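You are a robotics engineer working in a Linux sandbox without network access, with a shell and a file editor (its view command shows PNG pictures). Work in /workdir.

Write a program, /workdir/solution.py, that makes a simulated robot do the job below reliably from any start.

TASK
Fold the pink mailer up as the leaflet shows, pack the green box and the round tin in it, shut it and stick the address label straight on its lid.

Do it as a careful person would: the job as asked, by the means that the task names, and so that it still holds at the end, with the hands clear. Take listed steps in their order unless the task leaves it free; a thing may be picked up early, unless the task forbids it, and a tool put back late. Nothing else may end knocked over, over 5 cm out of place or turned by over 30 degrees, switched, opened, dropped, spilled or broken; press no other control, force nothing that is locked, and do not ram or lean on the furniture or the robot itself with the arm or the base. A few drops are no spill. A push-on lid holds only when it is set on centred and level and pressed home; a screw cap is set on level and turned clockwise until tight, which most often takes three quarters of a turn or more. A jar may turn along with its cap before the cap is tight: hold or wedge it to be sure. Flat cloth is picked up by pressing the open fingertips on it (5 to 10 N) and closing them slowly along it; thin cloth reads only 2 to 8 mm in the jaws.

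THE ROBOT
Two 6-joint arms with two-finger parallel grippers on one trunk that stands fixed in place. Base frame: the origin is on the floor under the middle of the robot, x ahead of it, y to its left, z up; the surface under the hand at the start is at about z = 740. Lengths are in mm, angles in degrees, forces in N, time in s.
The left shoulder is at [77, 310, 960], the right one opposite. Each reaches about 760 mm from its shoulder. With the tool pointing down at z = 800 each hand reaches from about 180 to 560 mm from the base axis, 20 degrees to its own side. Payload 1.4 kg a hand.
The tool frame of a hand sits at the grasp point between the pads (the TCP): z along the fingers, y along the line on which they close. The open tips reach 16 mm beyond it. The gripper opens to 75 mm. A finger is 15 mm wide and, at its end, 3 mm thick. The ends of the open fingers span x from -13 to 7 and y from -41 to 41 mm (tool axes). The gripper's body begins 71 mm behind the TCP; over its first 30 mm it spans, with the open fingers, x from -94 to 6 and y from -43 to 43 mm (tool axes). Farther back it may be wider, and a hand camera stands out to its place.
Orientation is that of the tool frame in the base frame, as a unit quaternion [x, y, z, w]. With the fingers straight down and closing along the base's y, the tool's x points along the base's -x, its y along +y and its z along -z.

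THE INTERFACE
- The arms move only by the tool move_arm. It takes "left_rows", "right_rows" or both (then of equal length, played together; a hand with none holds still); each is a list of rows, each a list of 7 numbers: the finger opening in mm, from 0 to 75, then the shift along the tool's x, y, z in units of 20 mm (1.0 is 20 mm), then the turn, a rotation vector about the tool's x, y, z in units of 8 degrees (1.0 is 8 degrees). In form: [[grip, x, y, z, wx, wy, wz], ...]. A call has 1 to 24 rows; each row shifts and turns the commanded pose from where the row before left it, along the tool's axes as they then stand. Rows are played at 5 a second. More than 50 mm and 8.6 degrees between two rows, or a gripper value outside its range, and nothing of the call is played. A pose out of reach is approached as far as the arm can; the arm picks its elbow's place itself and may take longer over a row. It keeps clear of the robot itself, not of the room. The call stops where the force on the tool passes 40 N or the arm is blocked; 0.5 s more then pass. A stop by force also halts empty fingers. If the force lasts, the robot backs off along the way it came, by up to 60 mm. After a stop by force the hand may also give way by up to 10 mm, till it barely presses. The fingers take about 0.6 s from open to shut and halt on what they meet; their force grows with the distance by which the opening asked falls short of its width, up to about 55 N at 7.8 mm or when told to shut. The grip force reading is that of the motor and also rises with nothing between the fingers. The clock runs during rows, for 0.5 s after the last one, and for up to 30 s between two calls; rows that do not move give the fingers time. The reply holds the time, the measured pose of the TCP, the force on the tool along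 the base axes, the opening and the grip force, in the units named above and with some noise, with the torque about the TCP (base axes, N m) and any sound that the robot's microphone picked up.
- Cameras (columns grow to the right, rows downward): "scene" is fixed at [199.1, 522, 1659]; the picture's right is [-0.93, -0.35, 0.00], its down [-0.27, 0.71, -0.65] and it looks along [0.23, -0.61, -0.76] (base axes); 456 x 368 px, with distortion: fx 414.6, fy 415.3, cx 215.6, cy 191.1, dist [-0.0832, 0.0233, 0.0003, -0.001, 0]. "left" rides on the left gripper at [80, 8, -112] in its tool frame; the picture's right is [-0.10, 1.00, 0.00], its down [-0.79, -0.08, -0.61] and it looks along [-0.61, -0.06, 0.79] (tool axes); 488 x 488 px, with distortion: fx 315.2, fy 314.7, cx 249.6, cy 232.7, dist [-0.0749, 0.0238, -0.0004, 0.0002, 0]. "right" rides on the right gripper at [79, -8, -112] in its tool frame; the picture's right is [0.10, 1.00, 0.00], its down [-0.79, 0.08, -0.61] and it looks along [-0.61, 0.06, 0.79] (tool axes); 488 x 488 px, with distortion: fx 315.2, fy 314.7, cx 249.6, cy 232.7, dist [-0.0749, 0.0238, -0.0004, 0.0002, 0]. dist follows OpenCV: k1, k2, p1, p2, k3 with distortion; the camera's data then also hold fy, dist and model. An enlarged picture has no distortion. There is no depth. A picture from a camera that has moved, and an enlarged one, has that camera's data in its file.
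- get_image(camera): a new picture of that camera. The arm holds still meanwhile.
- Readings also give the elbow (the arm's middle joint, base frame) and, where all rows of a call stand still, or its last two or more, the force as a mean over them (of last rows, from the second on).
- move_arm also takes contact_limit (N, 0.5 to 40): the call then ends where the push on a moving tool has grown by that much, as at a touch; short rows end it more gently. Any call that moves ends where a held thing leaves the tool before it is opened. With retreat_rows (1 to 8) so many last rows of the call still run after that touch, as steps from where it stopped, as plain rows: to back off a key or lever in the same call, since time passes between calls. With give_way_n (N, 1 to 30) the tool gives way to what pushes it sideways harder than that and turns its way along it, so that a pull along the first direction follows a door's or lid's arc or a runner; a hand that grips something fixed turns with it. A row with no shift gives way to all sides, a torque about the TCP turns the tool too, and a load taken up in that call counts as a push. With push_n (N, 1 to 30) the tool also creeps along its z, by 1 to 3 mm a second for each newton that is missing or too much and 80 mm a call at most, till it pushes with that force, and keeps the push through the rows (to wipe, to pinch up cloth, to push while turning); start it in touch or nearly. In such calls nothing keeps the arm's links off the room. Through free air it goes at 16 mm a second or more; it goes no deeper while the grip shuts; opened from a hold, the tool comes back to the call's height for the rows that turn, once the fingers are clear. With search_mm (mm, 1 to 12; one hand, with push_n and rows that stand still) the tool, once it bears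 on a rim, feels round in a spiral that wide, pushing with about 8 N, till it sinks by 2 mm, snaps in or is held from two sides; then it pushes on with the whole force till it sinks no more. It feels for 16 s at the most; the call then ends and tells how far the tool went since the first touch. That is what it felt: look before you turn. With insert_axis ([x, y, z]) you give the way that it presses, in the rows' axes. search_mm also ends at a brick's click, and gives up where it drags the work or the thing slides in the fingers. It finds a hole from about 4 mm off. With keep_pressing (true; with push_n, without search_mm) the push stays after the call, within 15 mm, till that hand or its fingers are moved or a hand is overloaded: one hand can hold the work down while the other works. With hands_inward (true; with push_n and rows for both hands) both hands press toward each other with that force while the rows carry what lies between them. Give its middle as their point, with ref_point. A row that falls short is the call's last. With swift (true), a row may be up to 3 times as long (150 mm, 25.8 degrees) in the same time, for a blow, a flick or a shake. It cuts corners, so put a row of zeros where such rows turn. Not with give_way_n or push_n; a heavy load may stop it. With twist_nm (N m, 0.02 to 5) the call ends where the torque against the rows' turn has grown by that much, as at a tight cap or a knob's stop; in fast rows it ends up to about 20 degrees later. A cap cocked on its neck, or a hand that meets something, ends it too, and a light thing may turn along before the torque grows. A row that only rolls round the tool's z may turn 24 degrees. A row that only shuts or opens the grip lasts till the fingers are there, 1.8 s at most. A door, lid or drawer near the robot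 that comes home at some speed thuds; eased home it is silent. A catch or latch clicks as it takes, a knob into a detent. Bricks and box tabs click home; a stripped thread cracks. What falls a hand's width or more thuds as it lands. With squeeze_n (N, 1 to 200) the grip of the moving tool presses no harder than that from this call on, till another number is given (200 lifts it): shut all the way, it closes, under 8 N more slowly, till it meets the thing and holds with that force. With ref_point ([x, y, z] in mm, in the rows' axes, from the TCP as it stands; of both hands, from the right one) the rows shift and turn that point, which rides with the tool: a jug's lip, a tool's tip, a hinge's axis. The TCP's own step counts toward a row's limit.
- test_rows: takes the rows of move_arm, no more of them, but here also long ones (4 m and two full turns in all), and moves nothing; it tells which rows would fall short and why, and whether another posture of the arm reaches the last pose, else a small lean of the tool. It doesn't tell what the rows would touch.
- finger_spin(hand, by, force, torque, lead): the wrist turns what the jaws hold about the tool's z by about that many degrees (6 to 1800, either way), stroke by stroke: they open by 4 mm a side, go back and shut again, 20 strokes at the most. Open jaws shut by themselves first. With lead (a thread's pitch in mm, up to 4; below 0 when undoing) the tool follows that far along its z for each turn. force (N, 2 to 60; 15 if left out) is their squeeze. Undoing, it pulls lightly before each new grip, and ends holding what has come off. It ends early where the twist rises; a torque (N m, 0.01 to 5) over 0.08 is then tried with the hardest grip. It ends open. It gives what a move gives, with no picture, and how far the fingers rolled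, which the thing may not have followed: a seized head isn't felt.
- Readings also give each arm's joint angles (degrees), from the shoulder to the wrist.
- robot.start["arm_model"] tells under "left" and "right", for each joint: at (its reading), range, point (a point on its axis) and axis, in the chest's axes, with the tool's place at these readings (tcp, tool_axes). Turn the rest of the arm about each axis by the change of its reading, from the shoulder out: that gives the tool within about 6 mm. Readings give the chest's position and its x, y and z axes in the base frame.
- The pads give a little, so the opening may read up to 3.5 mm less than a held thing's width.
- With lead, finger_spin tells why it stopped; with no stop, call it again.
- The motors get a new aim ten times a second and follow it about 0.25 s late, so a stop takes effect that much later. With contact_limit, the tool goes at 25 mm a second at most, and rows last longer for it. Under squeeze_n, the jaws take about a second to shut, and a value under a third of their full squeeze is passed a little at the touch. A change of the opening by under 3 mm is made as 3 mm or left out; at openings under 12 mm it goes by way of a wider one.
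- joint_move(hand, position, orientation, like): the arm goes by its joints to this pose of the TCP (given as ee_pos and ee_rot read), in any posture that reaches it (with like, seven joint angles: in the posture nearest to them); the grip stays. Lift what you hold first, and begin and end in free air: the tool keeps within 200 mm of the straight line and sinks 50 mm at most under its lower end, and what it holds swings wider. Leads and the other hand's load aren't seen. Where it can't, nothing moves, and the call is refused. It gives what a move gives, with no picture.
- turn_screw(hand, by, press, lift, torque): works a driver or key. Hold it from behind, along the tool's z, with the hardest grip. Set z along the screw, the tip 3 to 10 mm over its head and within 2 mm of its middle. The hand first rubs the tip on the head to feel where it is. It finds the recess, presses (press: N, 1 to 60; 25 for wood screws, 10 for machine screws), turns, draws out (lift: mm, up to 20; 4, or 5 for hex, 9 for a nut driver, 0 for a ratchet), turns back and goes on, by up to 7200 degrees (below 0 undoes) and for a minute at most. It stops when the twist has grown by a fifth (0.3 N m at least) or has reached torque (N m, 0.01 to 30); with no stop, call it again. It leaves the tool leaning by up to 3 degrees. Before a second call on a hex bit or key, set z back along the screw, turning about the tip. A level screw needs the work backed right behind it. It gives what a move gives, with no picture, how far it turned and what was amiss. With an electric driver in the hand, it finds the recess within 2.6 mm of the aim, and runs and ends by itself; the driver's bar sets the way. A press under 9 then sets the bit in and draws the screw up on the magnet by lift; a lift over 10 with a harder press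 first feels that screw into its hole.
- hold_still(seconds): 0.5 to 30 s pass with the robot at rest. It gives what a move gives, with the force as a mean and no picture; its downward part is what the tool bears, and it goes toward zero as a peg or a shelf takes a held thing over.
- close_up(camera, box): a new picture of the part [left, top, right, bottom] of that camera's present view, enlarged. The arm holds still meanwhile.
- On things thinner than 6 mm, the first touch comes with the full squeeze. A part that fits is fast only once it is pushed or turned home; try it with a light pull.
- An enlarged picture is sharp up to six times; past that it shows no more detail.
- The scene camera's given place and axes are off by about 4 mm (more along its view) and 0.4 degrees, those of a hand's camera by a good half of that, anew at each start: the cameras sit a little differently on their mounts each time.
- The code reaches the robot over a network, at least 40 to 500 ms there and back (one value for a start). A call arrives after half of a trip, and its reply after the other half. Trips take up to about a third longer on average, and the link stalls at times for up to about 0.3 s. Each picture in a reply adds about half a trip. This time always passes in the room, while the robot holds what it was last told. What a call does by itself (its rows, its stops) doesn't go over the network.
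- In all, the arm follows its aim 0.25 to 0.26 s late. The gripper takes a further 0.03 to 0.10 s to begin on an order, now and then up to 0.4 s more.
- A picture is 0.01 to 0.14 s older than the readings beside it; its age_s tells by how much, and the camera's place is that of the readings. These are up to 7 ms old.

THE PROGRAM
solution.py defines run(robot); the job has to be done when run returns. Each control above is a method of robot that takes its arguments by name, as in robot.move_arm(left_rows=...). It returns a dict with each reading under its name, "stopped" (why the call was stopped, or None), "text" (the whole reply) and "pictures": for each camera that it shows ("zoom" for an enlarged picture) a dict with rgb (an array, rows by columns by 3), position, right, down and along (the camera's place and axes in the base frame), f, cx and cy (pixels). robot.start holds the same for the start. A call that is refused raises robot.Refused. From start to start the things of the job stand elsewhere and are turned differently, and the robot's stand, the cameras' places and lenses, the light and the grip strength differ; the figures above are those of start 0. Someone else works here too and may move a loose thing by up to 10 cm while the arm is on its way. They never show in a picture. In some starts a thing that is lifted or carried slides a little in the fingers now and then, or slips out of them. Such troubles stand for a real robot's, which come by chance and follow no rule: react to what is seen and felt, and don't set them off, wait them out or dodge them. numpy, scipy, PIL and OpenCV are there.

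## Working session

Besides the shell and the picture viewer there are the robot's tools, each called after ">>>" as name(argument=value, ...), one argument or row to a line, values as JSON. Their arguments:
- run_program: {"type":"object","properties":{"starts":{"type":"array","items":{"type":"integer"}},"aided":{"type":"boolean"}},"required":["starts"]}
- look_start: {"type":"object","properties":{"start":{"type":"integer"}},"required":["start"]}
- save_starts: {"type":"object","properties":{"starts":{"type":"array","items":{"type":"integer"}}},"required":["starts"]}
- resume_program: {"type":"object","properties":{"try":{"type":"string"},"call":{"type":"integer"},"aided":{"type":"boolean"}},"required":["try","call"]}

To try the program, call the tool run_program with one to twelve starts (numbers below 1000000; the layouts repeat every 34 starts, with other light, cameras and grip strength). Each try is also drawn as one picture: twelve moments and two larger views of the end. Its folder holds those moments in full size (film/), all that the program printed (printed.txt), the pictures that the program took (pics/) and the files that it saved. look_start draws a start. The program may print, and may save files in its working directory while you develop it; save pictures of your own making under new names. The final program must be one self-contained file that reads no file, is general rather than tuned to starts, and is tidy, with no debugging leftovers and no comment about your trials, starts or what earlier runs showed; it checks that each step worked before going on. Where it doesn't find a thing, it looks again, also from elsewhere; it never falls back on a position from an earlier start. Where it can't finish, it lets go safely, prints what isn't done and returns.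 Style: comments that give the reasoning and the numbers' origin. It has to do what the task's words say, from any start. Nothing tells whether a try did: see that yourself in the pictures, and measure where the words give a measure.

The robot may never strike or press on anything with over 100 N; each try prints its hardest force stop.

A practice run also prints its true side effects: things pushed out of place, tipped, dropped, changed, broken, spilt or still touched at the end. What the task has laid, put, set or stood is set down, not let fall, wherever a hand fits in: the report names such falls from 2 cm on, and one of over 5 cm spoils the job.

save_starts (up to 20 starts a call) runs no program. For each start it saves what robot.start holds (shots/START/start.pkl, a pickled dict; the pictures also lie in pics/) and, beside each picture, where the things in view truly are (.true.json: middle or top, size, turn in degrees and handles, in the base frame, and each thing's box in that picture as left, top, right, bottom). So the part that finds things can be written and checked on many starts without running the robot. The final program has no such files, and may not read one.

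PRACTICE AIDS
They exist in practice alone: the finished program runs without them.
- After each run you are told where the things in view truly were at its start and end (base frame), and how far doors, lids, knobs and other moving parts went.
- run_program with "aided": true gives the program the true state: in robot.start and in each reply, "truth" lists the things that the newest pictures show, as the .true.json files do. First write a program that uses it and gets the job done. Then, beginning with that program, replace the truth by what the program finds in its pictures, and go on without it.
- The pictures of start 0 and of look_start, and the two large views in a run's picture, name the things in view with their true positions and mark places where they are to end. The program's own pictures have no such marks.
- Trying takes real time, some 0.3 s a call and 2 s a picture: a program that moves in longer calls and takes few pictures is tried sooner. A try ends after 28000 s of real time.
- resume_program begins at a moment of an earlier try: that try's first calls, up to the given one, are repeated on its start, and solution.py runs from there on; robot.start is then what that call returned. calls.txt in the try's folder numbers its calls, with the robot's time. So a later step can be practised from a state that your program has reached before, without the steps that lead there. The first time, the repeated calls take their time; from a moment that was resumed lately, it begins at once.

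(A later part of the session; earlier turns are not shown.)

```bash
cd /workdir; for s in 39 48 62; do echo == $s; sed -n '/SURVEY/,$p' runs/079_start$s/log.txt | cut -c1-210 | head -48; done
```

```text
== 39
SURVEY [323.6 -71.3   2.9] gauge (array([338., -79.,   2.]), array([323.6, -71.3,   2.9])) edge 160.0 {'green box': (array([485.5, 197.7, 749. ]), 44), 'tin': (array([308. , 225.7, 748.5]), -80), 'label': (arra
#57 67.3 ===== ck0 raising the back wall
   PLAN [323.6 -71.3   2.9] -> [323.6 -71.3   2.9] cost 0 () 0.0s
   PLAN [323.6 -71.3   2.9] -> [350.  12.  12.] cost 96 () 0.4s
#58 71.2 travel/travel R7 at [-19.2 -92.   66.9] d [ 0.8 -2.   0.6] r [ 0.2 -0.2 -0.5] F [1.8 0.  2.4] 
#59 72.5 raise_back/hold_base R3 at [-16.7 -65.6  14.2] d [ 3.3 -0.6  2.2] r [ 0.3 -0.2  0. ] F [ 0.1 -2.2  2.8] 
#60 75.5 raise_back/hold_base R11 at [-25.2 -67.5   0.3] d [-5.2 -2.5  2.3] r [-0.2  1.6  0.1] F [-1.4 -1.2 25.1] 
#61 77.5 travel/travel L6 at [-26.  137.3 236.5] d [-4.1  1.4  0.3] r [ 0.3 -0.2  0.5] F [-0.5  1.   0.1] 
#64 LOOK l true [323.6 -71.3   2.9] tilt 0  | moved [0. 0. 0.] | err [0. 0. 0.] {} 0.0s
#65 80.1 travel/travel L5 at [76.4 86.4 49.6] d [-2.4 -2.5  0.8] r [-0.   0.3  0. ] F [-6.4  6.   0.6] 
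#66 81.2 raise_back/start_crease L2 at [79.1 85.6 15.1] d [ 0.3 -3.3  4.3] r [-0.3 -0.   0.1] F [-0.3 -1.6  1.6] 
#67 83.5 raise_back/start_crease L8 at [70.2 81.7  2.3] d [-3.7 -5.9  3.5] r [-1.   0.6 -0.3] F [ 5.6 -1.1  6.8] 
#68 85.2 raise_back/start_crease L5 at [71.9 82.8 -1.2] d [-2.1 -4.9 -0. ] r [-0.5  0.2 -0.6] F [ 5.2 -3.  16.8] 
#69 91.1 raise_back/start_crease L2 at [75.5 83.7 -0.7] d [ 1.6 -3.9  0.5] r [-0.8 -0.4 -0.8] F [ 3.7 -1.8 16.4] w 64.8 
#70 96.6 raise_back/start_crease L24 at [44.6 81.9 10.3] d [-17.7  -4.9 -12.5] r [-0.3  3.7 -1.7] F [-0.6 -4.5 13.4] w 31.0 
#71 100.9 raise_back/start_crease L18 at [76.5 89.  58.4] d [-2.2  0.1 -4.4] r [-0.3  0.6 -0.1] F [-4.7  4.2 -1.8] 
#72 102.6 travel/travel L5 at [-20.  136.7 237.1] d [1.9 0.8 0.9] r [ 0.  -0.5 -0.1] F [ 3.9 -3.3  1.6] 
#75 LOOK l true [322.6 -71.3   2.9] tilt 0  | moved [-1. -0.  0.] | err [1. 0. 0.] {'B': 14} 0.0s
#76 105.2 travel/travel L5 at [76.5 90.  49.1] d [-2.3  1.1  0.3] r [-0.2  0.3  0.3] F [-6.7  5.8 -0.5] 
#77 106.3 raise_back/start_crease L2 at [78.3 87.8 14.1] d [-0.4 -1.   3.3] r [-0.4  0.   0.3] F [ 2.4 -2.8  1.5] 
#78 108.7 raise_back/start_crease L8 at [70.4 83.1  2.1] d [-3.5 -4.5  3.3] r [-0.7  0.9 -0.1] F [4.9 2.3 5.5] 
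#79 110.4 raise_back/start_crease L5 at [72.2 83.7 -0.7] d [-1.7 -4.   0.5] r [-0.2  0.1 -0.7] F [ 7.6 -3.  16.5] 
#80 111.7 raise_back/start_crease L2 at [73.5 83.6 -1. ] d [-0.5 -4.   0.2] r [-0.7 -0.1 -0.5] F [ 4.4 -1.6 15.9] w 71.6 
    ! stopped in row 6 (left hand): the held thing left the tool; the commanded pose is now the measured one
    ! refused joint_move it found no way there; nothing moved
    ! refused joint_move it found no way there; nothing moved
#81 114.3 raise_back/start_crease L24 at [61.  82.8  9.6] d [ -1.3  -4.  -13.2] r [-0.1 28.1 -1. ] F [ 0.4 -0.   0.9] w 48.2 stopped in row 6 (left hand): the held thing left the tool; the commanded pose is now
#83 121.1 raise_back/start_crease L25 at [49.3 81.1 10.8] d [-13.   -5.7 -12. ] r [-0.6  3.2 -1.6] F [ 3.  -2.7 12.9] w 29.2 
#83 121.1 raise_back/start_crease R9 at [-24.2 -63.5   0.2] d [-5.2  1.5  2.2] r [0.4 1.7 0. ] F [ 3.2 -1.2 26.4] 
#84 125.4 raise_back/start_crease L18 at [76.4 91.9 55.6] d [-2.3  3.  -7.2] r [0.7 0.9 0.3] F [-0.6  0.4 -1.2] 
#85 127.1 travel/travel L5 at [-17.5 135.7 232.6] d [ 4.4 -0.2 -3.7] r [0.1 1.1 0.2] F [ 5.1 -4.1  2. ] 
#88 LOOK l true [323.6 -70.3   2.9] tilt 0  | moved [1. 1. 0.] | err [-1. -1.  0.] {'B': 14} 0.0s
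#89 129.7 travel/travel L5 at [76.  90.9 40.8] d [-2.7  2.  -8. ] r [-0.3  1.3  0.2] F [-6.8  6.5 -0.4] 
#90 130.8 raise_back/start_crease L2 at [75.4 89.4  8.1] d [-3.3  0.5 -2.7] r [-0.4  1.   0.1] F [ 0.6 -0.1  2.3] 
#91 133.1 raise_back/start_crease L8 at [69.9 85.6  4.5] d [-4.  -2.   5.7] r [-0.4  1.4  0. ] F [ 8.7 -1.1  9.2] 
#92 134.8 raise_back/start_crease L5 at [71.7 88.2 -0.9] d [-2.3  0.6  0.3] r [ 1.7 -0.5 -0.9] F [-1.4  1.7 17.1] 
#93 140.7 raise_back/start_crease L2 at [72.2 88.5 -0.5] d [-1.7  0.9  0.7] r [ 1.7 -0.8 -0.9] F [ 2.7 -1.4 16.8] w 72.4 
#94 146.2 raise_back/start_crease L24 at [45.1 86.2 10.4] d [-17.2  -0.5 -12.4] r [ 0.6  4.  -1.5] F [ 0.1 -2.6 14.5] w 31.0 
#95 150.5 raise_back/start_crease L18 at [75.3 89.1 55. ] d [-3.4  0.2 -7.8] r [0.1 1.2 0.3] F [ 3.  -2.3 -3.8] 
#96 152.2 travel/travel L5 at [-16.3 136.2 234.6] d [ 5.5  0.3 -1.6] r [0.  0.7 0.3] F [ 3.8 -4.1  2.7] 
#99 LOOK l true [323.6 -70.3   2.9] tilt 0  | moved [0. 0. 0.] | err [0. 0. 0.] {'B': 14} 0.0s
#100 154.8 travel/travel L5 at [72.3 88.7 41.4] d [-6.4 -0.2 -7.4] r [-0.3  1.2  0.3] F [ 0.4 -0.1  1.3] 
#101 155.9 raise_back/start_crease L2 at [74.5 87.3  9.3] d [-4.3 -1.6 -1.5] r [-0.4  1.1  0.4] F [ 3.9 -5.3 -0.2] 
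#102 158.2 raise_back/start_crease L8 at [67.3 83.   5.5] d [-6.6 -4.6  6.7] r [-0.8  1.5 -0.1] F [ 7.9 -0.1  8.8] 
#103 159.9 raise_back/start_crease L5 at [70.1 85.8 -0.5] d [-3.8 -1.8  0.7] r [ 1.2 -0.6 -0.6] F [ 0.2 -0.5 17.4] 
#104 165.8 raise_back/start_crease L2 at [71.8 86.5 -0.1] d [-2.1 -1.1  1.1] r [ 1.3 -1.  -0.6] F [ 1.9 -1.5 17.2] w 68.8 
#105 171.3 raise_back/start_crease L24 at [46.6 82.8 10.4] d [-15.7  -4.  -12.4] r [-0.1  4.1 -1.6] F [ 1.  -3.4 14.3] w 28.8 
#106 175.6 raise_back/start_crease L18 at [76.5 90.6 54.9] d [-2.3  1.7 -7.9] r [0.7 1.  0.3] F [ 2.4 -3.6 -1.5] 
== 48
SURVEY [320.9 -43.    4.1] gauge (array([321., -39.,   4.]), array([320.9, -43. ,   4.1])) edge 210.0 {'green box': (array([363.8, 197.2, 749. ]), -12), 'tin': (array([467.3, 212.2, 748.5]), 5), 'label': (array
#57 64.2 ===== ck0 raising the back wall
   PLAN [320.9 -43.    4.1] -> [342. -55.   0.] cost 1 () 0.4s
   PLAN [320.9 -43.    4.1] -> [ 372. -103.   12.] cost 123 () 0.4s
#58 68.1 travel/travel R6 at [ -2.9 -91.8  64.7] d [ 2.1 -1.1  0.8] r [-0.2 -0.4 -0.6] F [3.1 1.2 1.8] w 49.8 
#59 69.4 drag/hold_base R3 at [ -3.  -61.4  13.6] d [2.  0.6 1.6] r [ 0.1 -0.6 -0.1] F [ 0.4 -0.3  2.1] w 49.8 
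#60 71.3 drag/hold_base R6 at [ -3.7 -63.9   3.5] d [ 1.3 -1.9  5.5] r [-0.2 -0.  -0.6] F [ 0.7 -1.5 13.1] w 49.8 
#61 73.6 travel/travel L8 at [-2.1 90.3 66.3] d [ 2.9 -0.3  2.4] r [ 0.1 -0.3  0.2] F [0.2 0.7 2.2] w 50.2 
#62 74.9 drag/hold_base L3 at [-8.2 65.2 13.2] d [-3.2  3.2  1.2] r [ 0.3  0.3 -0.2] F [-2.   1.2  0.9] w 50.2 
#63 76.8 drag/hold_base L6 at [-7.8 65.4  6. ] d [-2.8  3.4  8. ] r [0.5 0.7 0.3] F [-3.7  4.8 18.5] w 50.2 
    ! stopped in row 5 (left hand): the force on the tool passed its limit at 40 N (the readings are from after the stop); the commanded pose is now the measured one
#66 80.5 raise_back/drag L5 at [-7.5 65.5 11.3] d [-32.1  20.1  13.3] r [3.4 7.2 2. ] F [-0.3 -0.4  0.5] w 50.2 stopped in row 5 (left hand): the force on the tool passed its limit at 40 N (the readings are fro
#66 80.5 raise_back/drag R5 at [ -0.1 -62.2   8.3] d [-15.9  16.1  10.3] r [3.9 2.2 2.5] F [-0.3  0.5 -0.7] w 49.8 stopped in row 5 (left hand): the force on the tool passed its limit at 40 N (the readings are 
   PRINT raising the back wall: stopped in row 5 (left hand): the force on the tool passed its limit at 40 N (the readings are from after the stop); the commanded pose is now the measured one
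#67 82.6 recover/let_go L7 at [  3.  109.3  89.1] d [ 0.2  1.7 -4.5] r [ 0.3 -0.1  0.3] F [-0.4 -0.6 -1.9] w 50.2 
#68 84.7 recover/let_go R7 at [  -1.8 -112.4   82.8] d [-2.7  0.2 -2.2] r [-0.3  0.5  0.1] F [ 0.8  0.3 -0.9] w 49.8 
#69 86.2 travel/travel R4 at [ -57.1 -244.7  161. ] d [1.3 1.7 1.2] r [ 0.2 -0.3  0.6] F [ 3.9 -0.2  2.8] 
#70 87.7 travel/travel L4 at [-54.  121.6 235.3] d [-0.9 -0.4 -1. ] r [-0.1  0.4  0.1] F [ 1.3  0.6 -2.4] 
#73 LOOK l true [321.9 -44.    4.1] tilt 0 Lo=1 | moved [ 1. -1.  0.] | err [-1.  1.  0.] {} 0.0s
   PLAN [321.9 -44.    4.1] -> [342. -55.   0.] cost 1 () 0.4s
   PLAN [321.9 -44.    4.1] -> [392. -83.   7.] cost 144 () 0.4s
#74 91.2 travel/travel L5 at [-3.  91.9 65.5] d [2.  1.2 1.5] r [-0.1 -0.2  0.2] F [ 3.1 -3.3 -0.2] w 50.2 
#75 92.5 drag/hold_base L3 at [-5.7 63.3 12.1] d [-0.7  1.3  0.1] r [-0.1  0.4 -0.1] F [-1.4  1.9  3.1] w 50.2 
#76 94.4 drag/hold_base L6 at [-4.5 61.6  6.4] d [ 0.5 -0.4  8.4] r [-0.2  0.2  0. ] F [-0.3  2.  15.2] w 50.2 
#77 96.2 travel/travel R5 at [ -5.  -93.6  65. ] d [-0.  -2.9  1. ] r [-0.   0.  -0.2] F [-6.2 -0.3 -0.3] w 50.2 
#78 97.5 drag/hold_base R3 at [ -4.  -62.3  15.5] d [ 1.  -0.3  3.5] r [ 0.2 -0.2  0. ] F [-2.4 -1.5  3.7] w 50.2 
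#79 99.4 drag/hold_base R6 at [ -4.3 -64.1   3.1] d [ 0.7 -2.1  5.1] r [-0.2  0.  -0.2] F [-0.4 -0.6 14. ] w 50.2 
#80 101.1 raise_back/drag L5 at [-1.4 62.4  7.9] d [-25.2  15.8   9.9] r [3.  6.4 1.4] F [-9.1  7.7 23.1] w 49.0 
#80 101.1 raise_back/drag R5 at [ -1.6 -65.9   4.2] d [-16.6  11.2   6.2] r [2.8 2.9 1.9] F [-6.2  0.8 13.8] w 49.8 
#81 103.8 drag/let_go L10 at [-26.8 118.2  77.3] d [-0.9 -0.8 -1.3] r [ 0.1 -0.1  0.2] F [ 0.5 -0.6 -1.3] w 50.2 
#82 106.5 drag/let_go R10 at [ -17.4 -101.4   75.5] d [-0.3 -0.9 -3. ] r [-0.2  0.4  0.2] F [-0.4  0.4 -1.8] w 50.2 
#83 108.0 travel/travel R4 at [ -53.9 -250.5  157.9] d [-1.7 -0.1 -2. ] r [0.2 0.1 0.5] F [ 0.9  2.2 -3.2] 
#84 109.8 travel/travel L5 at [-62.3 117.3 232.6] d [-0.7  0.8 -3.6] r [ 0.2  0.2 -0.3] F [-3.2  4.  -4. ] 
#87 LOOK l true [323.9 -46.    4.1] tilt 0  | moved [-18.1   9.    4.1] | err [18.1 -9.  -4.1] {} 0.0s
   PLAN [323.9 -46.    4.1] -> [342. -55.   0.] cost 1 () 0.4s
   PLAN [323.9 -46.    4.1] -> [392. -83.   7.] cost 151 () 0.4s
#88 113.2 travel/travel L6 at [-4.7 90.1 65.8] d [ 0.3 -0.6  1.9] r [ 0.  -0.2  0.2] F [-0.3 -0.7  2.3] w 50.2 
#89 114.5 drag/hold_base L3 at [-5.1 64.  11.6] d [-0.1  2.  -0.4] r [ 0.2  0.3 -0.1] F [-2.2  3.7  2. ] w 50.2 
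#90 116.4 drag/hold_base L6 at [-3.5 60.9  6.2] d [ 1.5 -1.1  8.2] r [-0.6  0.   0. ] F [-0.2  2.4 16.8] w 50.2 
#91 118.1 travel/travel R5 at [ -5.5 -91.   66.2] d [-0.5 -0.3  2.2] r [ 0.1 -0.2 -0.6] F [ 0.9 -1.1  1.9] w 50.2 
#92 119.4 drag/hold_base R3 at [ -3.7 -62.6  15.2] d [ 1.3 -0.6  3.2] r [ 0.5 -0.4 -0.3] F [-0.1 -0.1  0.6] w 50.2 
#93 121.3 drag/hold_base R6 at [ -4.1 -64.2   3.7] d [ 0.9 -2.2  5.7] r [-0.1  0.1 -0.5] F [-1.5 -0.8 13.5] w 50.2 
#94 123.1 raise_back/drag L5 at [-0.2 62.4  7.9] d [-22.2  13.4   9.9] r [2.3 5.7 1.3] F [-4.9  6.3 21.9] w 49.4 
#94 123.1 raise_back/drag R5 at [ -1.9 -65.8   4.1] d [-15.1   9.    6.1] r [2.  2.4 1.6] F [-6.2  1.4 13.8] w 49.8 
#95 125.8 drag/let_go L10 at [-24.3 117.7  76.3] d [-1.5  0.6 -2.2] r [0.3 0.2 0.2] F [-1.2 -0.4 -2.7] w 50.2 
#96 128.5 drag/let_go R10 at [ -17.3 -103.7   76.9] d [-2.  -0.8 -1.6] r [-0.   0.6 -0.1] F [-3.1  1.2 -1.7] w 50.2 
#97 130.0 travel/travel R4 at [ -53.3 -251.1  158.1] d [-1.1 -0.8 -1.7] r [0.4 0.2 0.4] F [ 0.8  1.3 -3.1] 
#98 131.7 travel/travel L5 at [-61.6 116.9 234.9] d [-0.   0.4 -1.3] r [ 0.1  0.1 -0.1] F [ 0.3  1.3 -2.2] 
== 62
SURVEY [344.2 -15.7  31.9] gauge (array([358., -22.,  31.]), array([344.2, -15.7,  31.9])) edge 190.0 {'green box': (array([545.5, 228.8, 749. ]), -18), 'tin': (array([490.8, 331.7, 748.5]), 69), 'label': (arra
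#57 78.5 ===== ck0 raising the back wall
   PLAN [344.2 -15.7  31.9] -> [344.2 -15.7  31.9] cost 9 () 0.4s
   PLAN [344.2 -15.7  31.9] -> [342.  120.5 -21. ] cost 14 () 0.4s
#58 84.5 travel/travel R14 at [-22.2 -92.5  66.6] d [-2.2 -2.5  0.3] r [-0.3  0.1 -0. ] F [-2.1  0.2  1.2] 
#59 86.0 raise_back/hold_base R3 at [-19.6 -65.8  14.8] d [ 0.4 -0.8  2.8] r [-0.5 -0.4  0.2] F [-0.4  0.   2. ] 
#60 89.1 raise_back/hold_base R11 at [-21.7 -68.3   2. ] d [-1.7 -3.3  4. ] r [-0.8  0.4 -0.1] F [-2.5  0.9 23.7] 
#61 91.0 travel/travel L5 at [ 51.  141.  233.6] d [ 1.8  1.9 -2.6] r [0.6 0.  0.3] F [-2.   4.6 -3.4] 
#64 LOOK l true [344.2 -15.7  31.9] tilt 0  | moved [0. 0. 0.] | err [0. 0. 0.] {} 0.0s
#65 94.7 travel/travel L5 at [77.3 88.8 49.4] d [-1.4 -0.1  0.6] r [ 0.1  0.3 -0.2] F [-1.3  3.8  1.8] 
#66 96.0 raise_back/start_crease L2 at [78.4 86.4 14.1] d [-0.3 -2.5  3.3] r [-0.3  0.2 -0.2] F [-1.1  0.7  1.1] 
#67 98.5 raise_back/start_crease L8 at [71.  84.5  1.8] d [-2.9 -3.1  3. ] r [-0.3  0.6 -0.3] F [5.3 2.1 6.4] 
#68 100.3 raise_back/start_crease L5 at [72.8 86.1 -1.2] d [-1.1 -1.5  0. ] r [ 0.1  0.2 -0.7] F [ 4.1 -4.8 16.3] 
#69 106.4 raise_back/start_crease L2 at [72.1 85.8 -1.2] d [-1.8 -1.8  0. ] r [ 0.1  0.2 -0.6] F [ 3.  -3.3 15.5] w 73.0 
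#70 112.2 raise_back/start_crease L24 at [48.5 82.6 10.3] d [-13.8  -4.2 -12.5] r [-1.   4.1 -0.6] F [-0.5 -0.4 11.6] w 28.5 
#71 116.7 raise_back/start_crease L18 at [78.4 90.7 59.3] d [-0.3  1.8 -3.5] r [ 0.5  0.  -0.1] F [-0.7  0.7 -2.1] 
#72 118.6 travel/travel L5 at [ 51.2 141.2 235.9] d [ 2.   2.1 -0.4] r [-0.3 -0.3  0.3] F [ 0.2 -0.5 -1. ] 
#75 LOOK l true [344.2 -15.7  31.9] tilt 0  | moved [0. 0. 0.] | err [0. 0. 0.] {'B': 14} 0.0s
#76 122.2 travel/travel L5 at [77.2 88.9 47.1] d [-1.6  0.  -1.7] r [ 0.1  0.4 -0.5] F [1.1 1.8 2.3] 
#77 123.5 raise_back/start_crease L2 at [79.5 87.7 13. ] d [ 0.7 -1.2  2.2] r [-0.3  0.2 -0.3] F [-0.4  1.2  1.9] 
#78 126.0 raise_back/start_crease L8 at [69.3 84.   2.9] d [-4.6 -3.6  4.1] r [-1.   1.1  0. ] F [5.5 0.6 4.3] 
#79 127.9 raise_back/start_crease L5 at [71.  85.9 -0.9] d [-2.9 -1.7  0.3] r [-0.   0.3 -0.6] F [ 2.3 -2.8 16. ] 
#80 134.0 raise_back/start_crease L2 at [72.3 85.6 -0.6] d [-1.6 -2.   0.6] r [-0.2  0.3 -0.7] F [ 3.8 -2.  16.1] w 70.2 
#81 139.7 raise_back/start_crease L24 at [49.1 83.1 10.6] d [-13.2  -3.7 -12.2] r [-1.   3.4 -0.6] F [ 1.7 -1.2 11.3] w 30.5 
#82 144.2 raise_back/start_crease L18 at [76.4 91.1 59.9] d [-2.3  2.2 -2.9] r [ 0.6 -0.  -0.3] F [ 1.7 -2.4 -3.7] 
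#83 146.2 travel/travel L5 at [ 50.3 141.7 234.4] d [ 1.1  2.5 -1.8] r [-0.1  0.2  0.1] F [-3.7  2.8 -2.8] 
#86 LOOK l true [344.2 -15.7  31.9] tilt 0  | moved [0. 0. 0.] | err [0. 0. 0.] {'B': 14} 0.0s
#87 149.9 travel/travel L5 at [76.8 91.9 46.2] d [-2.   3.  -2.6] r [-0.1  0.1  0.1] F [-0.5  2.8  0.1] 
#88 151.2 raise_back/start_crease L2 at [79.  87.1 12.2] d [ 0.2 -1.8  1.4] r [-0.5  0.   0.1] F [-1.2 -0.3  1.7] 
#89 153.7 raise_back/start_crease L8 at [67.8 85.   2.5] d [-6.1 -2.6  3.7] r [-0.5  1.2 -0.1] F [4.2 2.  6.7] 
#90 155.6 raise_back/start_crease L5 at [70.2 86.9 -0.9] d [-3.7 -0.7  0.3] r [ 0.5  0.4 -0.7] F [ 3.4 -4.4 15.1] 
#91 157.2 raise_back/start_crease L2 at [71.1 87.5 -1.3] d [-2.8 -0.1 -0.1] r [ 0.4  0.4 -1.2] F [ 2.  -3.6 16. ] w 71.0 
#92 163.4 raise_back/start_crease L24 at [46.7 84.  10.5] d [-15.6  -2.7 -12.3] r [-0.6  4.1 -0.6] F [ 0.  -1.3 11.9] w 30.5 
#93 167.9 raise_back/start_crease L18 at [75.3 89.7 60.5] d [-3.4  0.8 -2.3] r [0.1 1.2 0. ] F [-0.1 -1.  -1.7] 
#94 169.9 travel/travel L5 at [ 49.9 138.9 237.3] d [ 0.7 -0.3  1.1] r [0.  0.  0.3] F [ 2.1 -3.7  1.4] 
#97 LOOK l true [343.2 -15.7  32.9] tilt 0 Rw=1 | moved [-1. -0.  1.] | err [ 1.  0. -1.] {'B': 14} 0.0s
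#98 173.5 travel/travel L5 at [75.8 88.4 47.5] d [-3.  -0.5 -1.3] r [-0.1  0.6 -0.3] F [-2.5  4.1  0.5] 
#99 174.8 raise_back/start_crease L2 at [77.9 86.7 11.9] d [-0.9 -2.2  1.1] r [-0.6  0.2 -0.3] F [ 1.1 -0.5  1.8] 
#100 177.3 raise_back/start_crease L8 at [71.5 84.2  2. ] d [-2.4 -3.4  3.2] r [-0.6  0.5 -0.4] F [ 5.7 -0.   6.3] 
#101 179.2 raise_back/start_crease L5 at [73.  85.4 -1. ] d [-1.  -2.2  0.2] r [ 0.   0.2 -0.5] F [ 1.7 -2.  17.4] 
#102 185.3 raise_back/start_crease L2 at [72.8 85.8 -0.9] d [-1.1 -1.8  0.3] r [ 0.1  0.3 -0.5] F [ 4.  -1.9 14.4] w 72.2 
#103 191.0 raise_back/start_crease L24 at [48.7 83.3 10.4] d [-13.6  -3.4 -12.4] r [-1.2  3.9 -0.2] F [-0.1 -0.9 11.5] w 31.0 
#104 195.5 raise_back/start_crease L18 at [75.3 89.6 60.8] d [-3.4  0.7 -2. ] r [ 0.4  0.5 -0.2] F [-1.4  4.1 -2. ] 
#105 197.4 travel/travel L5 at [ 55.7 136.5 237.5] d [ 4.  -2.1  1.3] r [-0.2 -0.5  0.3] F [ 1.3 -3.   2.1] 
#108 LOOK l true [343.2 -15.7  32.9] tilt 0 Rw=1 | moved [0. 0. 0.] | err [0. 0. 0.] {'B': 14} 0.0s
   PRINT raising the back wall: the back crease will not start
#109 203.0 recover/let_go R15 at [ -22.5 -105.2   78.6] d [-1.5 -0.  -3.7] r [ 0.2  0.4 -0.4] F [-0.2 -0.2 -1.1] 
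#110 204.9 travel/travel R5 at [ -91.  -207.5  158.7] d [ 1.9  0.1 -1.1] r [0.4 0.1 0.2] F [ 4.2 -1.8  1. ] 
```

```bash
cd /workdir; awk '/^def run\(robot\)/{f=1} f' runs/033_start5/solution.py | cut -c1-260; cut -c1-230 runs/033_start5/log.txt | head -70
```

```text
def run(robot):
    j=job(robot); h=j.hands
    a,b=j.hold_base('right',-20,-65,pitch=30)
    h.move(right=a[:1],left=[j.at((70,140,120),held(90,5),75)])
    h.move(right=a[1:]); h.move(right=b,speed=40)
    j.pinch('left','back',(41,79),(109.7,97),90,3,lean=44); expect(j,back=10); j.look(); keep(j,'s0')
    B0=j.mailer.folds['back']; s0=144*sind(B0)
    w=rear(j,B0,B0,s0,88,75,121,32,gap=7)
    h.move(left=[At(w.tip+[0,0,60],w.R,75),At(w.tip+[0,0,12])]); h.move(left=[At(w.tip-[0,0,3]),At(w.tip-[0,0,1])],speed=40); j.note()
    h.move(left=[rear(j,B0,B0,s0-2,88,75,121,32,f=1.5)],speed=40); j.note(); keep(j,'s1')
    def P_(B):
        fl=22*min(B-B0,33)/33+0.16*max(B-B0-33,0)
        return rear(j,B,B+fl,np.interp(B,[B0,B0+5,30,55],[s0-2,s0+3,s0+5,32]),88,np.interp(B,[35,65],[75,45]),np.interp(B,[20,50],[121,100]),np.interp(B,[20,50],[32,45]),f=1.5)
    for lo,hi in ((B0+2,26),(28,47),(50,71)):
        h.move(left=[P_(B) for B in np.arange(lo,hi,4.)],speed=60); j.note()
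    keep(j,'s2')
#3 5.3 R at [-18.6 -63.6  61.8] d [1.4 1.4 1.8] r [-0.  -0.6  0.2] F [-0.3  1.3  1.9] w 75.0 g 0.0 
#3 5.3 L at [ 71.  140.5 120.8] d [1.  0.5 0.8] r [-0.  -0.2  0.2] F [ 1.8 -0.8  0.4] w 75.0 g 0.1 
#4 6.3 R at [-16.9 -64.   14.2] d [3.1 1.  2.2] r [ 0.  -0.6  0.1] F [2.9 2.2 0.3] w 75.0 g 0.1 
#5 9.2 R at [-24.2 -64.3   0.6] d [-4.2  0.7  2.6] r [-0.5  1.   0.1] F [ 0.4 -0.4 25. ] w 74.9 g 0.0 
#6 11.0 L at [79.6 88.4 14.9] d [ 2.3 -0.1  4.1] r [-0.4 -0.3 -0.2] F [-5.2  4.8  1.6] w 75.0 g 0.0 
#7 14.2 L at [77.  87.6 -3.3] d [-0.3 -0.9 -1.1] r [-0.1  0.2 -0.4] F [ 2.2 -1.4 24.3] w 75.0 g 0.0 
#8 20.4 L at [75.1 87.1 -3.3] d [-2.2 -1.4 -1.1] r [-0.3  0.6 -0.2] F [ 0.6  0.6 25.1] w 69.5 g 14.2 
#9 24.4 L at [61.1 86.6 15.4] d [-2.8 -0.7 -7.4] r [ 0.3  1.1 -1.2] F [ 4.2 -1.8 21. ] w 57.3 g 5.9 
#10   >> M[337.0, -79.0, 741.0] 2.0 tilt 0 Lbe=21 B=42
#11 29.6 L at [65.3 91.9 55.6] d [ 1.3  4.6 -4.4] r [ 0.8 -0.3 -0.1] F [-1.5  1.5 -2.1] w 74.8 g 0.0 
#12   >> M[337.0, -79.0, 741.0] 3.0 tilt 0 Lbe=9 Lw=-1 B=15
SAVED s0 call 12
#13 31.8 L at [160.6 122.2  17.9] d [-0.7  1.2  3.4] r [ 0.2 -0.4  0.2] F [ 2.2 -1.1  1.5] w 74.8 g 0.1 
#14 33.0 L at [161.3 122.    4.4] d [0.  1.  2.9] r [ 0.3 -0.3  0.3] F [-1.6  1.   1.6] w 74.8 g 0.1 
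#15   >> M[337.0, -79.0, 741.0] 3.0 tilt 0 Lw=-1 Lbe=9 B=15 lid=-1
#16 34.0 L at [154.3 120.1   6. ] d [-0.1 -0.9  1.3] r [-0.1  0.2 -0.1] F [ 9.2 -2.3  0.6] w 74.9 g 0.7 
#17   >> M[337.0, -79.0, 741.0] 3.0 tilt 0 Lw=-1 Lbe=9 B=15 lid=-1
SAVED s1 call 17
#18 35.5 L at [144.6 119.3  30.4] d [ 3.8  1.8 -0.7] r [ 0.5 -0.3  0.2] F [10.4 -2.4 -2.4] w 75.0 g 0.5 
#19   >> M[337.0, -79.0, 741.0] 3.0 tilt 0 Lw=2 Lbe=9 B=23 lid=2
#20 38.1 L at [108.3 113.5  79.9] d [ 8.2  9.3 -3.3] r [ 1.7 -0.5  1.7] F [-0.7  4.   0.4] w 66.6 g 1.7 
#21   >> M[337.0, -79.0, 741.0] 3.0 tilt 0 Lw=11 Lbe=9 B=42 lid=9
#22 40.3 L at [ 42.3 104.8 106. ] d [ 0.3  4.8 -4.4] r [1.4 0.4 0.8] F [4.8 1.3 0. ] w 45.2 g 0.6 
#23   >> M[337.0, -79.0, 741.0] 3.0 tilt 0 Lw=9 Lbe=9 B=78 lid=8
SAVED s2 call 23
```

```bash
cd /workdir; nproc; free -g | head -2; for s in 39 48 62; do echo == $s; grep -n "LOOK" runs/079_start$s/log.txt | grep " B=" | head -3 | cut -c1-200;  n=$(grep -n "LOOK" runs/079_start$s/log.txt | grep " B=" | head -1 | cut -d: -f1); [ -n "$n" ] && sed -n "$((n-8)),$((n+10))p" runs/079_start$s/log.txt | cut -c1-170; done; ls runs/079_start39 | head -30; head -5 runs/079_start39/calls.txt
```

```text
2
               total        used        free      shared  buff/cache   available
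Mem:               3           0           3           0           0           3
== 39
110:#146 LOOK l true [323.6 -70.3   2.9] tilt 0 B=2 Lbe=1 Rw=1 | moved [0. 0. 0.] | err [0. 0. 0.] {'B': 12} 0.0s
128:#168 LOOK l true [323.6 -70.3   3.9] tilt 0 B=6 Lbe=1 Rw=1 | moved [0. 0. 1.] | err [ 0.  0. -1.] {'B': 8} 0.0s
133:#174 LOOK l true [322.6 -70.3   3.9] tilt 0 B=6 Lbe=6 Rw=1 | moved [-1. -0.  0.] | err [1. 0. 0.] {'Lbe': -5} 0.0s
#136 222.7 travel/travel L5 at [76.9 89.3 42.7] d [-1.9  0.4 -6.1] r [-0.4  1.5  0.1] F [-3.2  3.2  0.6] 
#137 223.8 raise_back/start_crease L2 at [76.  88.8  8.3] d [-2.8 -0.1 -2.5] r [-0.4  1.4  0. ] F [ 4.  -3.4  0.4] 
#138 226.1 raise_back/start_crease L8 at [70.6 85.   2.6] d [-3.4 -2.6  3.8] r [-0.6  1.6 -0.2] F [ 9.7 -2.5  8.7] 
#139 228.0 raise_back/start_crease L5 at [71.5 85.9 -1.1] d [-2.4 -1.7  0.1] r [ 0.2  0.5 -0.7] F [ 7.9 -5.2 15.1] 
#140 233.9 raise_back/start_crease L2 at [73.7 86.5 -1. ] d [-0.2 -1.1  0.2] r [-0.4  0.5 -0.7] F [ 4.5 -0.8 17.1] w 69.5 
#141 239.4 raise_back/start_crease L24 at [48.5 83.8 10. ] d [-13.8  -3.  -12.8] r [-0.1  3.8 -1.5] F [ 1.8 -0.3 14.9] w 28.8 
#142 243.7 raise_back/start_crease L18 at [76.9 89.6 55. ] d [-1.8  0.8 -7.8] r [ 0.7  1.3 -0.1] F [-6.3  6.8 -0.3] 
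#143 245.4 travel/travel L5 at [-17.6 135.1 234.3] d [ 4.3 -0.8 -1.9] r [0.2 0.8 0.2] F [ 2.1 -3.   2.7] 
#146 LOOK l true [323.6 -70.3   2.9] tilt 0 B=2 Lbe=1 Rw=1 | moved [0. 0. 0.] | err [0. 0. 0.] {'B': 12} 0.0s
#147 248.0 travel/travel L5 at [71.9 88.8 46.7] d [-6.9 -0.1 -2.1] r [-0.1  1.2  0.3] F [-5.4  5.6 -0.7] 
#148 249.1 raise_back/start_crease L2 at [74.2 87.4  9.8] d [-4.6 -1.5 -1. ] r [-0.2  1.   0.3] F [-4.5  3.9  0.9] 
#149 251.6 raise_back/start_crease L8 at [68.3 83.5  4.5] d [-5.6 -4.1  5.7] r [-0.5  1.5 -0.2] F [6.9 0.2 9.6] 
#150 253.3 raise_back/start_crease L5 at [71.  86.  -0.4] d [-2.9 -1.6  0.8] r [ 1.8 -0.6 -1.1] F [ 3.6 -5.5 17.6] 
#151 259.2 raise_back/start_crease L2 at [73.7 86.8 -0.1] d [-0.2 -0.8  1.1] r [ 1.2 -0.9 -0.9] F [ 0.6  0.3 16.8] w 64.1 
#152 264.7 raise_back/start_crease L24 at [49.5 83.3 10.8] d [-12.7  -3.5 -11.9] r [ 0.2  3.9 -1.3] F [ 3.4 -4.3 13.7] w 29.9 
#153 269.0 raise_back/start_crease L18 at [78.6 90.1 53.7] d [-0.1  1.2 -9.1] r [0.9 0.8 0. ] F [-2.5  2.3 -2.1] 
#154 270.7 travel/travel L5 at [-16.  136.4 234.4] d [ 5.9  0.5 -1.8] r [0.1 0.9 0.2] F [ 3.  -3.1  0.8] 
#157 LOOK l true [323.6 -70.3   2.9] tilt 0 Lbe=1 Rw=1 | moved [0. 0. 0.] | err [0. 0. 0.] {'B': 14} 0.0s
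#158 273.3 travel/travel L5 at [76.5 89.9 44.8] d [-2.2  1.  -4. ] r [-0.2  1.5  0.2] F [-0.2  1.4 -0.4] 
== 48
104:#131 LOOK l true [325.9 -48.    5.1] tilt 0 B=3 lid=-1 | moved [-1. -0.  0.] | err [1. 0. 0.] {'B': 11} 0.0s
113:#142 LOOK l true [325.9 -48.    5.1] tilt 0 B=3 | moved [0. 0. 0.] | err [0. 0. 0.] {'B': 11} 0.0s
122:#153 LOOK l true [324.9 -48.    6.1] tilt 0 B=9 lid=-1 Lo=1 | moved [-1. -0.  1.] | err [ 1.  0. -1.] {'B': 5} 0.0s
#121 166.8 travel/travel L5 at [74.7 87.4 49.8] d [-4.  -1.5  1. ] r [0.  0.4 0. ] F [-4.8  4.5  1.1] 
#122 167.8 raise_back/start_crease L2 at [78.2 86.4 14.5] d [-0.5 -2.5  3.7] r [-0.5  0.   0. ] F [-1.7  2.1  1.7] 
#123 170.1 raise_back/start_crease L8 at [70.6 84.1  3. ] d [-3.4 -3.5  4.2] r [-0.8  0.8 -0.3] F [ 7.8 -0.8  5.3] 
#124 171.8 raise_back/start_crease L5 at [72.5 84.4  0.5] d [-1.4 -3.2  1.7] r [-0.2  0.4 -0.3] F [ 3.2 -0.4 17.9] 
#125 177.7 raise_back/start_crease L2 at [81.5 83.3  1.9] d [ 7.6 -4.4  3.1] r [-1.4 -1.3  0.1] F [ 3.4  1.4 16.8] w 55.9 
#126 183.2 raise_back/start_crease L24 at [62.5 82.9 12.4] d [  0.2  -3.9 -10.4] r [-2.   1.2 -0.2] F [ 6.6 -0.8  9.3] w 29.3 
#127 187.5 raise_back/start_crease L18 at [81.2 92.2 60.9] d [ 2.5  3.3 -1.9] r [ 0.9 -0.5  0.1] F [ 2.  -1.  -0.6] 
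#128 189.2 travel/travel L5 at [-14.  137.3 236. ] d [ 2.7 -0.1 -0.3] r [ 0.1 -0.4  0.2] F [ 3.2 -2.9  1.6] 
#131 LOOK l true [325.9 -48.    5.1] tilt 0 B=3 lid=-1 | moved [-1. -0.  0.] | err [1. 0. 0.] {'B': 11} 0.0s
#132 192.0 travel/travel L5 at [75.4 90.4 52.3] d [-3.2  1.6  3.5] r [-0.2  0.3  0. ] F [-7.9  5.5  0.1] 
#133 193.0 raise_back/start_crease L2 at [77.7 88.3 14.9] d [-1.  -0.6  4.1] r [-0.3  0.1 -0.1] F [ 1.  -0.6  1.4] 
#134 195.3 raise_back/start_crease L8 at [71.6 85.1  2.8] d [-2.2 -2.5  4. ] r [-0.5  0.7 -0.1] F [7.  1.3 6.9] 
#135 197.0 raise_back/start_crease L5 at [73.5 84.9  0.5] d [-0.4 -2.8  1.7] r [-0.1  0.3 -0.4] F [ 3.3 -0.1 17.2] 
#136 202.9 raise_back/start_crease L2 at [72.8 85.   0.5] d [-1.  -2.7  1.7] r [-0.2  0.4 -0.3] F [ 3.  -1.1 16.8] w 73.0 
#137 208.4 raise_back/start_crease L24 at [55.1 82.  13.1] d [-6.9 -4.7 -9.4] r [-1.1  2.5 -1. ] F [ 2.9  0.9 11.7] w 30.4 
#138 212.7 raise_back/start_crease L18 at [79.3 91.  59.5] d [ 0.7  2.1 -3.3] r [ 0.4 -0.2  0.2] F [-0.5 -0.8 -1.2] 
#139 214.4 travel/travel L5 at [-14.  138.  234.6] d [ 2.7  0.5 -1.6] r [ 0.1 -0.2 -0. ] F [ 4.5 -2.7  2. ] 
#142 LOOK l true [325.9 -48.    5.1] tilt 0 B=3 | moved [0. 0. 0.] | err [0. 0. 0.] {'B': 11} 0.0s
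#143 217.0 travel/travel L5 at [72.2 90.1 47.4] d [-6.4  1.2 -1.4] r [0.  0.6 0.2] F [-5.3  5.3 -0.1] 
== 62
105:#144 LOOK l true [343.2 -15.7  32.9] tilt 0 B=7 Lbe=4 Rw=1 | moved [0. 0. 0.] | err [0. 0. 0.] {'B': 7} 0.0s
114:#155 LOOK l true [342.2 -15.7  32.9] tilt 0 B=9 lid=-1 Lbe=4 Rw=1 | moved [-1. -0.  0.] | err [1. 0. 0.] {'B': 5} 0.0s
126:#168 LOOK l true [342.2 -15.7  32.9] tilt 0 B=9 lid=-1 Lbe=9 Lw=32 Rw=1 | moved [0. 0. 0.] | err [0. 0. 0.] {'Lbe': -4, 'Lw': -32} 0.0s
#134 249.8 travel/travel L5 at [75.3 89.3 50.4] d [-3.5  0.5  1.6] r [-0.1  0.1 -0.4] F [ 1.  -2.5  1. ] 
#135 251.1 raise_back/start_crease L2 at [77.5 86.4 13.6] d [-1.2 -2.4  2.8] r [-0.5 -0.  -0.3] F [-0.2  1.8  1.8] 
#136 253.7 raise_back/start_crease L8 at [71.6 85.   1.7] d [-2.3 -2.6  2.9] r [-0.5  0.4 -0.5] F [4.1 0.9 5.8] 
#137 255.6 raise_back/start_crease L5 at [73.1 86.2 -0.8] d [-0.8 -1.5  0.4] r [-0.1  0.1 -0.6] F [ 4.6 -3.2 14.7] 
#138 261.6 raise_back/start_crease L2 at [72.6 86.1 -0.7] d [-1.3 -1.5  0.5] r [-0.3  0.1 -0.4] F [ 3.6 -0.9 15.3] w 72.8 
#139 267.4 raise_back/start_crease L24 at [61.7 85.  21.7] d [-0.6 -1.8 -1.2] r [ 0.   0.6 -0.9] F [ 4.4 -1.1 14.6] w 63.0 
#140 271.8 raise_back/start_crease L18 at [73.6 88.2 62.1] d [-5.2 -0.6 -0.7] r [ 0.3  0.8 -0. ] F [-0.8  2.7 -3.6] 
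#141 273.8 travel/travel L5 at [ 52.2 137.1 236.5] d [ 0.5 -1.6  0.3] r [-0.1 -0.   0.1] F [ 1.8 -2.1  0. ] 
#144 LOOK l true [343.2 -15.7  32.9] tilt 0 B=7 Lbe=4 Rw=1 | moved [0. 0. 0.] | err [0. 0. 0.] {'B': 7} 0.0s
#145 277.5 travel/travel L5 at [77.3 87.8 52.6] d [-1.  -1.1  3.8] r [-0.4  0.2 -0.2] F [-3.8  6.   1.7] 
#146 278.8 raise_back/start_crease L2 at [76.5 86.3 14.6] d [-1.8 -2.6  3.8] r [-0.4  0.1 -0.4] F [1.7 0.6 2.8] 
#147 281.2 raise_back/start_crease L8 at [70.1 84.   2.4] d [-3.5 -3.6  3.6] r [-0.7  0.6 -0.3] F [ 9.4 -3.6  4.4] 
#148 283.1 raise_back/start_crease L5 at [72.  86.2 -0.9] d [-1.5 -1.4  0.3] r [ 0.1  0.3 -0.7] F [ 3.5 -3.1 16.4] 
#149 289.2 raise_back/start_crease L2 at [72.9 86.9 -0.6] d [-0.7 -0.8  0.6] r [ 0.2 -0.  -0.8] F [ 3.8 -2.7 16.4] w 70.5 
#150 294.9 raise_back/start_crease L24 at [69.2 86.3 19.5] d [ 7.6 -0.3 -2.7] r [-0.  -0.6 -0.1] F [ 6.4 -2.1 10.8] w 53.5 
#151 299.4 raise_back/start_crease L18 at [79.3 93.1 59. ] d [ 0.9  4.2 -3.8] r [ 0.5 -0.7 -0.4] F [ 0.7 -0.2 -1.4] 
#152 301.3 travel/travel L5 at [ 55.2 138.5 236.6] d [ 3.5 -0.2  0.4] r [-0.3 -0.1  0. ] F [ 0.8 -5.4  2.3] 
#155 LOOK l true [342.2 -15.7  32.9] tilt 0 B=9 lid=-1 Lbe=4 Rw=1 | moved [-1. -0.  0.] | err [1. 0. 0.] {'B': 5} 0.0s
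#156 304.9 travel/travel L5 at [167.3 121.7  69.6] d [2.3 0.7 4.9] r [-0.3 -0.2 -0.1] F [ 4.3 -3.5 -0.5] 
calls.txt
ck0.pkl
film
film.png
log.txt
look0064.pkl
look0075.pkl
look0088.pkl
look0099.pkl
look0110.pkl
look0116.pkl
look0124.pkl
look0135.pkl
look0146.pkl
look0157.pkl
look0168.pkl
look0174.pkl
look0182.pkl
look0193.pkl
look0205.pkl
look0216.pkl
look0227.pkl
look0240.pkl
look0248.pkl
look0259.pkl
look0272.pkl
pics
printed.txt
solution.py
1 0.8 s joint_move
2 1.8 s joint_move
3 4.1 s move_arm
4 6.4 s move_arm
5 6.6 s get_image
```

```bash
cd /workdir; grep -n "def pinch" -A32 tmp/lib.py dev/h_fold.py | cut -c1-220 | head -90; grep -n "def rear" -A12 runs/033_start5/solution.py | cut -c1-220
```

```text
dev/h_fold.py:20:    def pinch(self, side, panel, edge, bearing, az, pitch, lean=48, press=16, squeeze=5, shove=3, dwell=0):
dev/h_fold.py-21-        """Starts a crease with one hand. One fingertip presses the board inside the crease, the other
dev/h_fold.py-22-        squeezes the panel's edge (at `edge`, from the bearing `bearing`), and the hand leans over the
dev/h_fold.py-23-        first fingertip, so that friction lifts the edge. Tells whether the edge stayed in the jaws."""
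dev/h_fold.py-24-        hands = self.hands
dev/h_fold.py-25-        hinge, out = PANELS[panel][1:3]
dev/h_fold.py-26-        axis, across = cross(out, UP), vec(cosd(bearing), sind(bearing), 0)
dev/h_fold.py-27-        start = self.mailer.folds[panel]
dev/h_fold.py-28-        if "top" in panel:
dev/h_fold.py-29-            start += self.mailer.folds[panel.replace("top", "inner")]
dev/h_fold.py-30-            hinge = hinge + 3.4 * out
dev/h_fold.py-31-
dev/h_fold.py-32-        def rim(angle):
dev/h_fold.py-33-            return hinge + turn(axis * angle) @ (vec(*edge, CARD / 2) - hinge)
dev/h_fold.py-34-
dev/h_fold.py-35-        inner = vec(*rim(start)[:2], CARD) - 74.5 * across
dev/h_fold.py-36-        x = cross(UP, across)
dev/h_fold.py-37-        x *= np.sign(x @ [cosd(az), sind(az), 0])
dev/h_fold.py-38-        level = held(np.degrees(np.arctan2(x[1], x[0])), pitch)
dev/h_fold.py-39-        upright = turn(axis * -2) @ level
dev/h_fold.py-40-        above = rim(start)[2] - 0.3  # how far up the outer finger the edge lies
dev/h_fold.py-41-        middle = inner + 37.5 * across - [0, 0, 4]
dev/h_fold.py-42-        land = middle + 5 * across
dev/h_fold.py-43-        hands.move(**{side: [self.at(land + [0, 0, above + 30], turn(axis * -3) @ level, 75), self.at(land + [0, 0, 12])]},
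dev/h_fold.py-44-                   options=dict(squeeze_n=200))
dev/h_fold.py-45-        slide = self.at(middle, push=-7 * across - 5 * UP)
dev/h_fold.py-46-        hold = -press * UP - shove * across
dev/h_fold.py-47-        down = self.at(middle, upright, 75, hold, cross(-25 * across, -press * UP))
dev/h_fold.py-48-        hands.move(**{side: [self.at(land - [0, 0, 2]), self.at(land, push=-5 * UP), slide, slide]}, speed=40)
dev/h_fold.py-49-        hands.move(**{side: [down]})
dev/h_fold.py-50-        hands.move(**{side: [At(down.tip, down.R, 45, down.push, down.twist)] * 2}, options=dict(squeeze_n=squeeze))
dev/h_fold.py-51-        way = []
dev/h_fold.py-52-        for angle in np.arange(start + 2, 135, 4.0):
634:def rear(j,B,L,s,plane,g,v,p,f=0,gap=0,d=86):
635-    R=held(90,p,plane-90); up=w_(plane); n=vec(sind(plane),0,-cosd(plane))
636-    e=vec(54,v,1.4)+58*w_(B)+d*w_(L)
637-    return j.at(e+n*(gap-g/2)-up*s,R,g,(-f,0,0))
638-def run(robot):
639-    j=job(robot); h=j.hands
640-    a,b=j.hold_base('right',-20,-65,pitch=30)
641-    h.move(right=a[:1],left=[j.at((70,140,120),held(90,5),75)])
642-    h.move(right=a[1:]); h.move(right=b,speed=40)
643-    j.pinch('left','back',(41,79),(109.7,97),90,3,lean=44); expect(j,back=10); j.look(); keep(j,'s0')
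644-    B0=j.mailer.folds['back']; s0=144*sind(B0)
645-    w=rear(j,B0,B0,s0,88,75,121,32,gap=7)
646-    h.move(left=[At(w.tip+[0,0,60],w.R,75),At(w.tip+[0,0,12])]); h.move(left=[At(w.tip-[0,0,3]),At(w.tip-[0,0,1])],speed=40); j.note()
```

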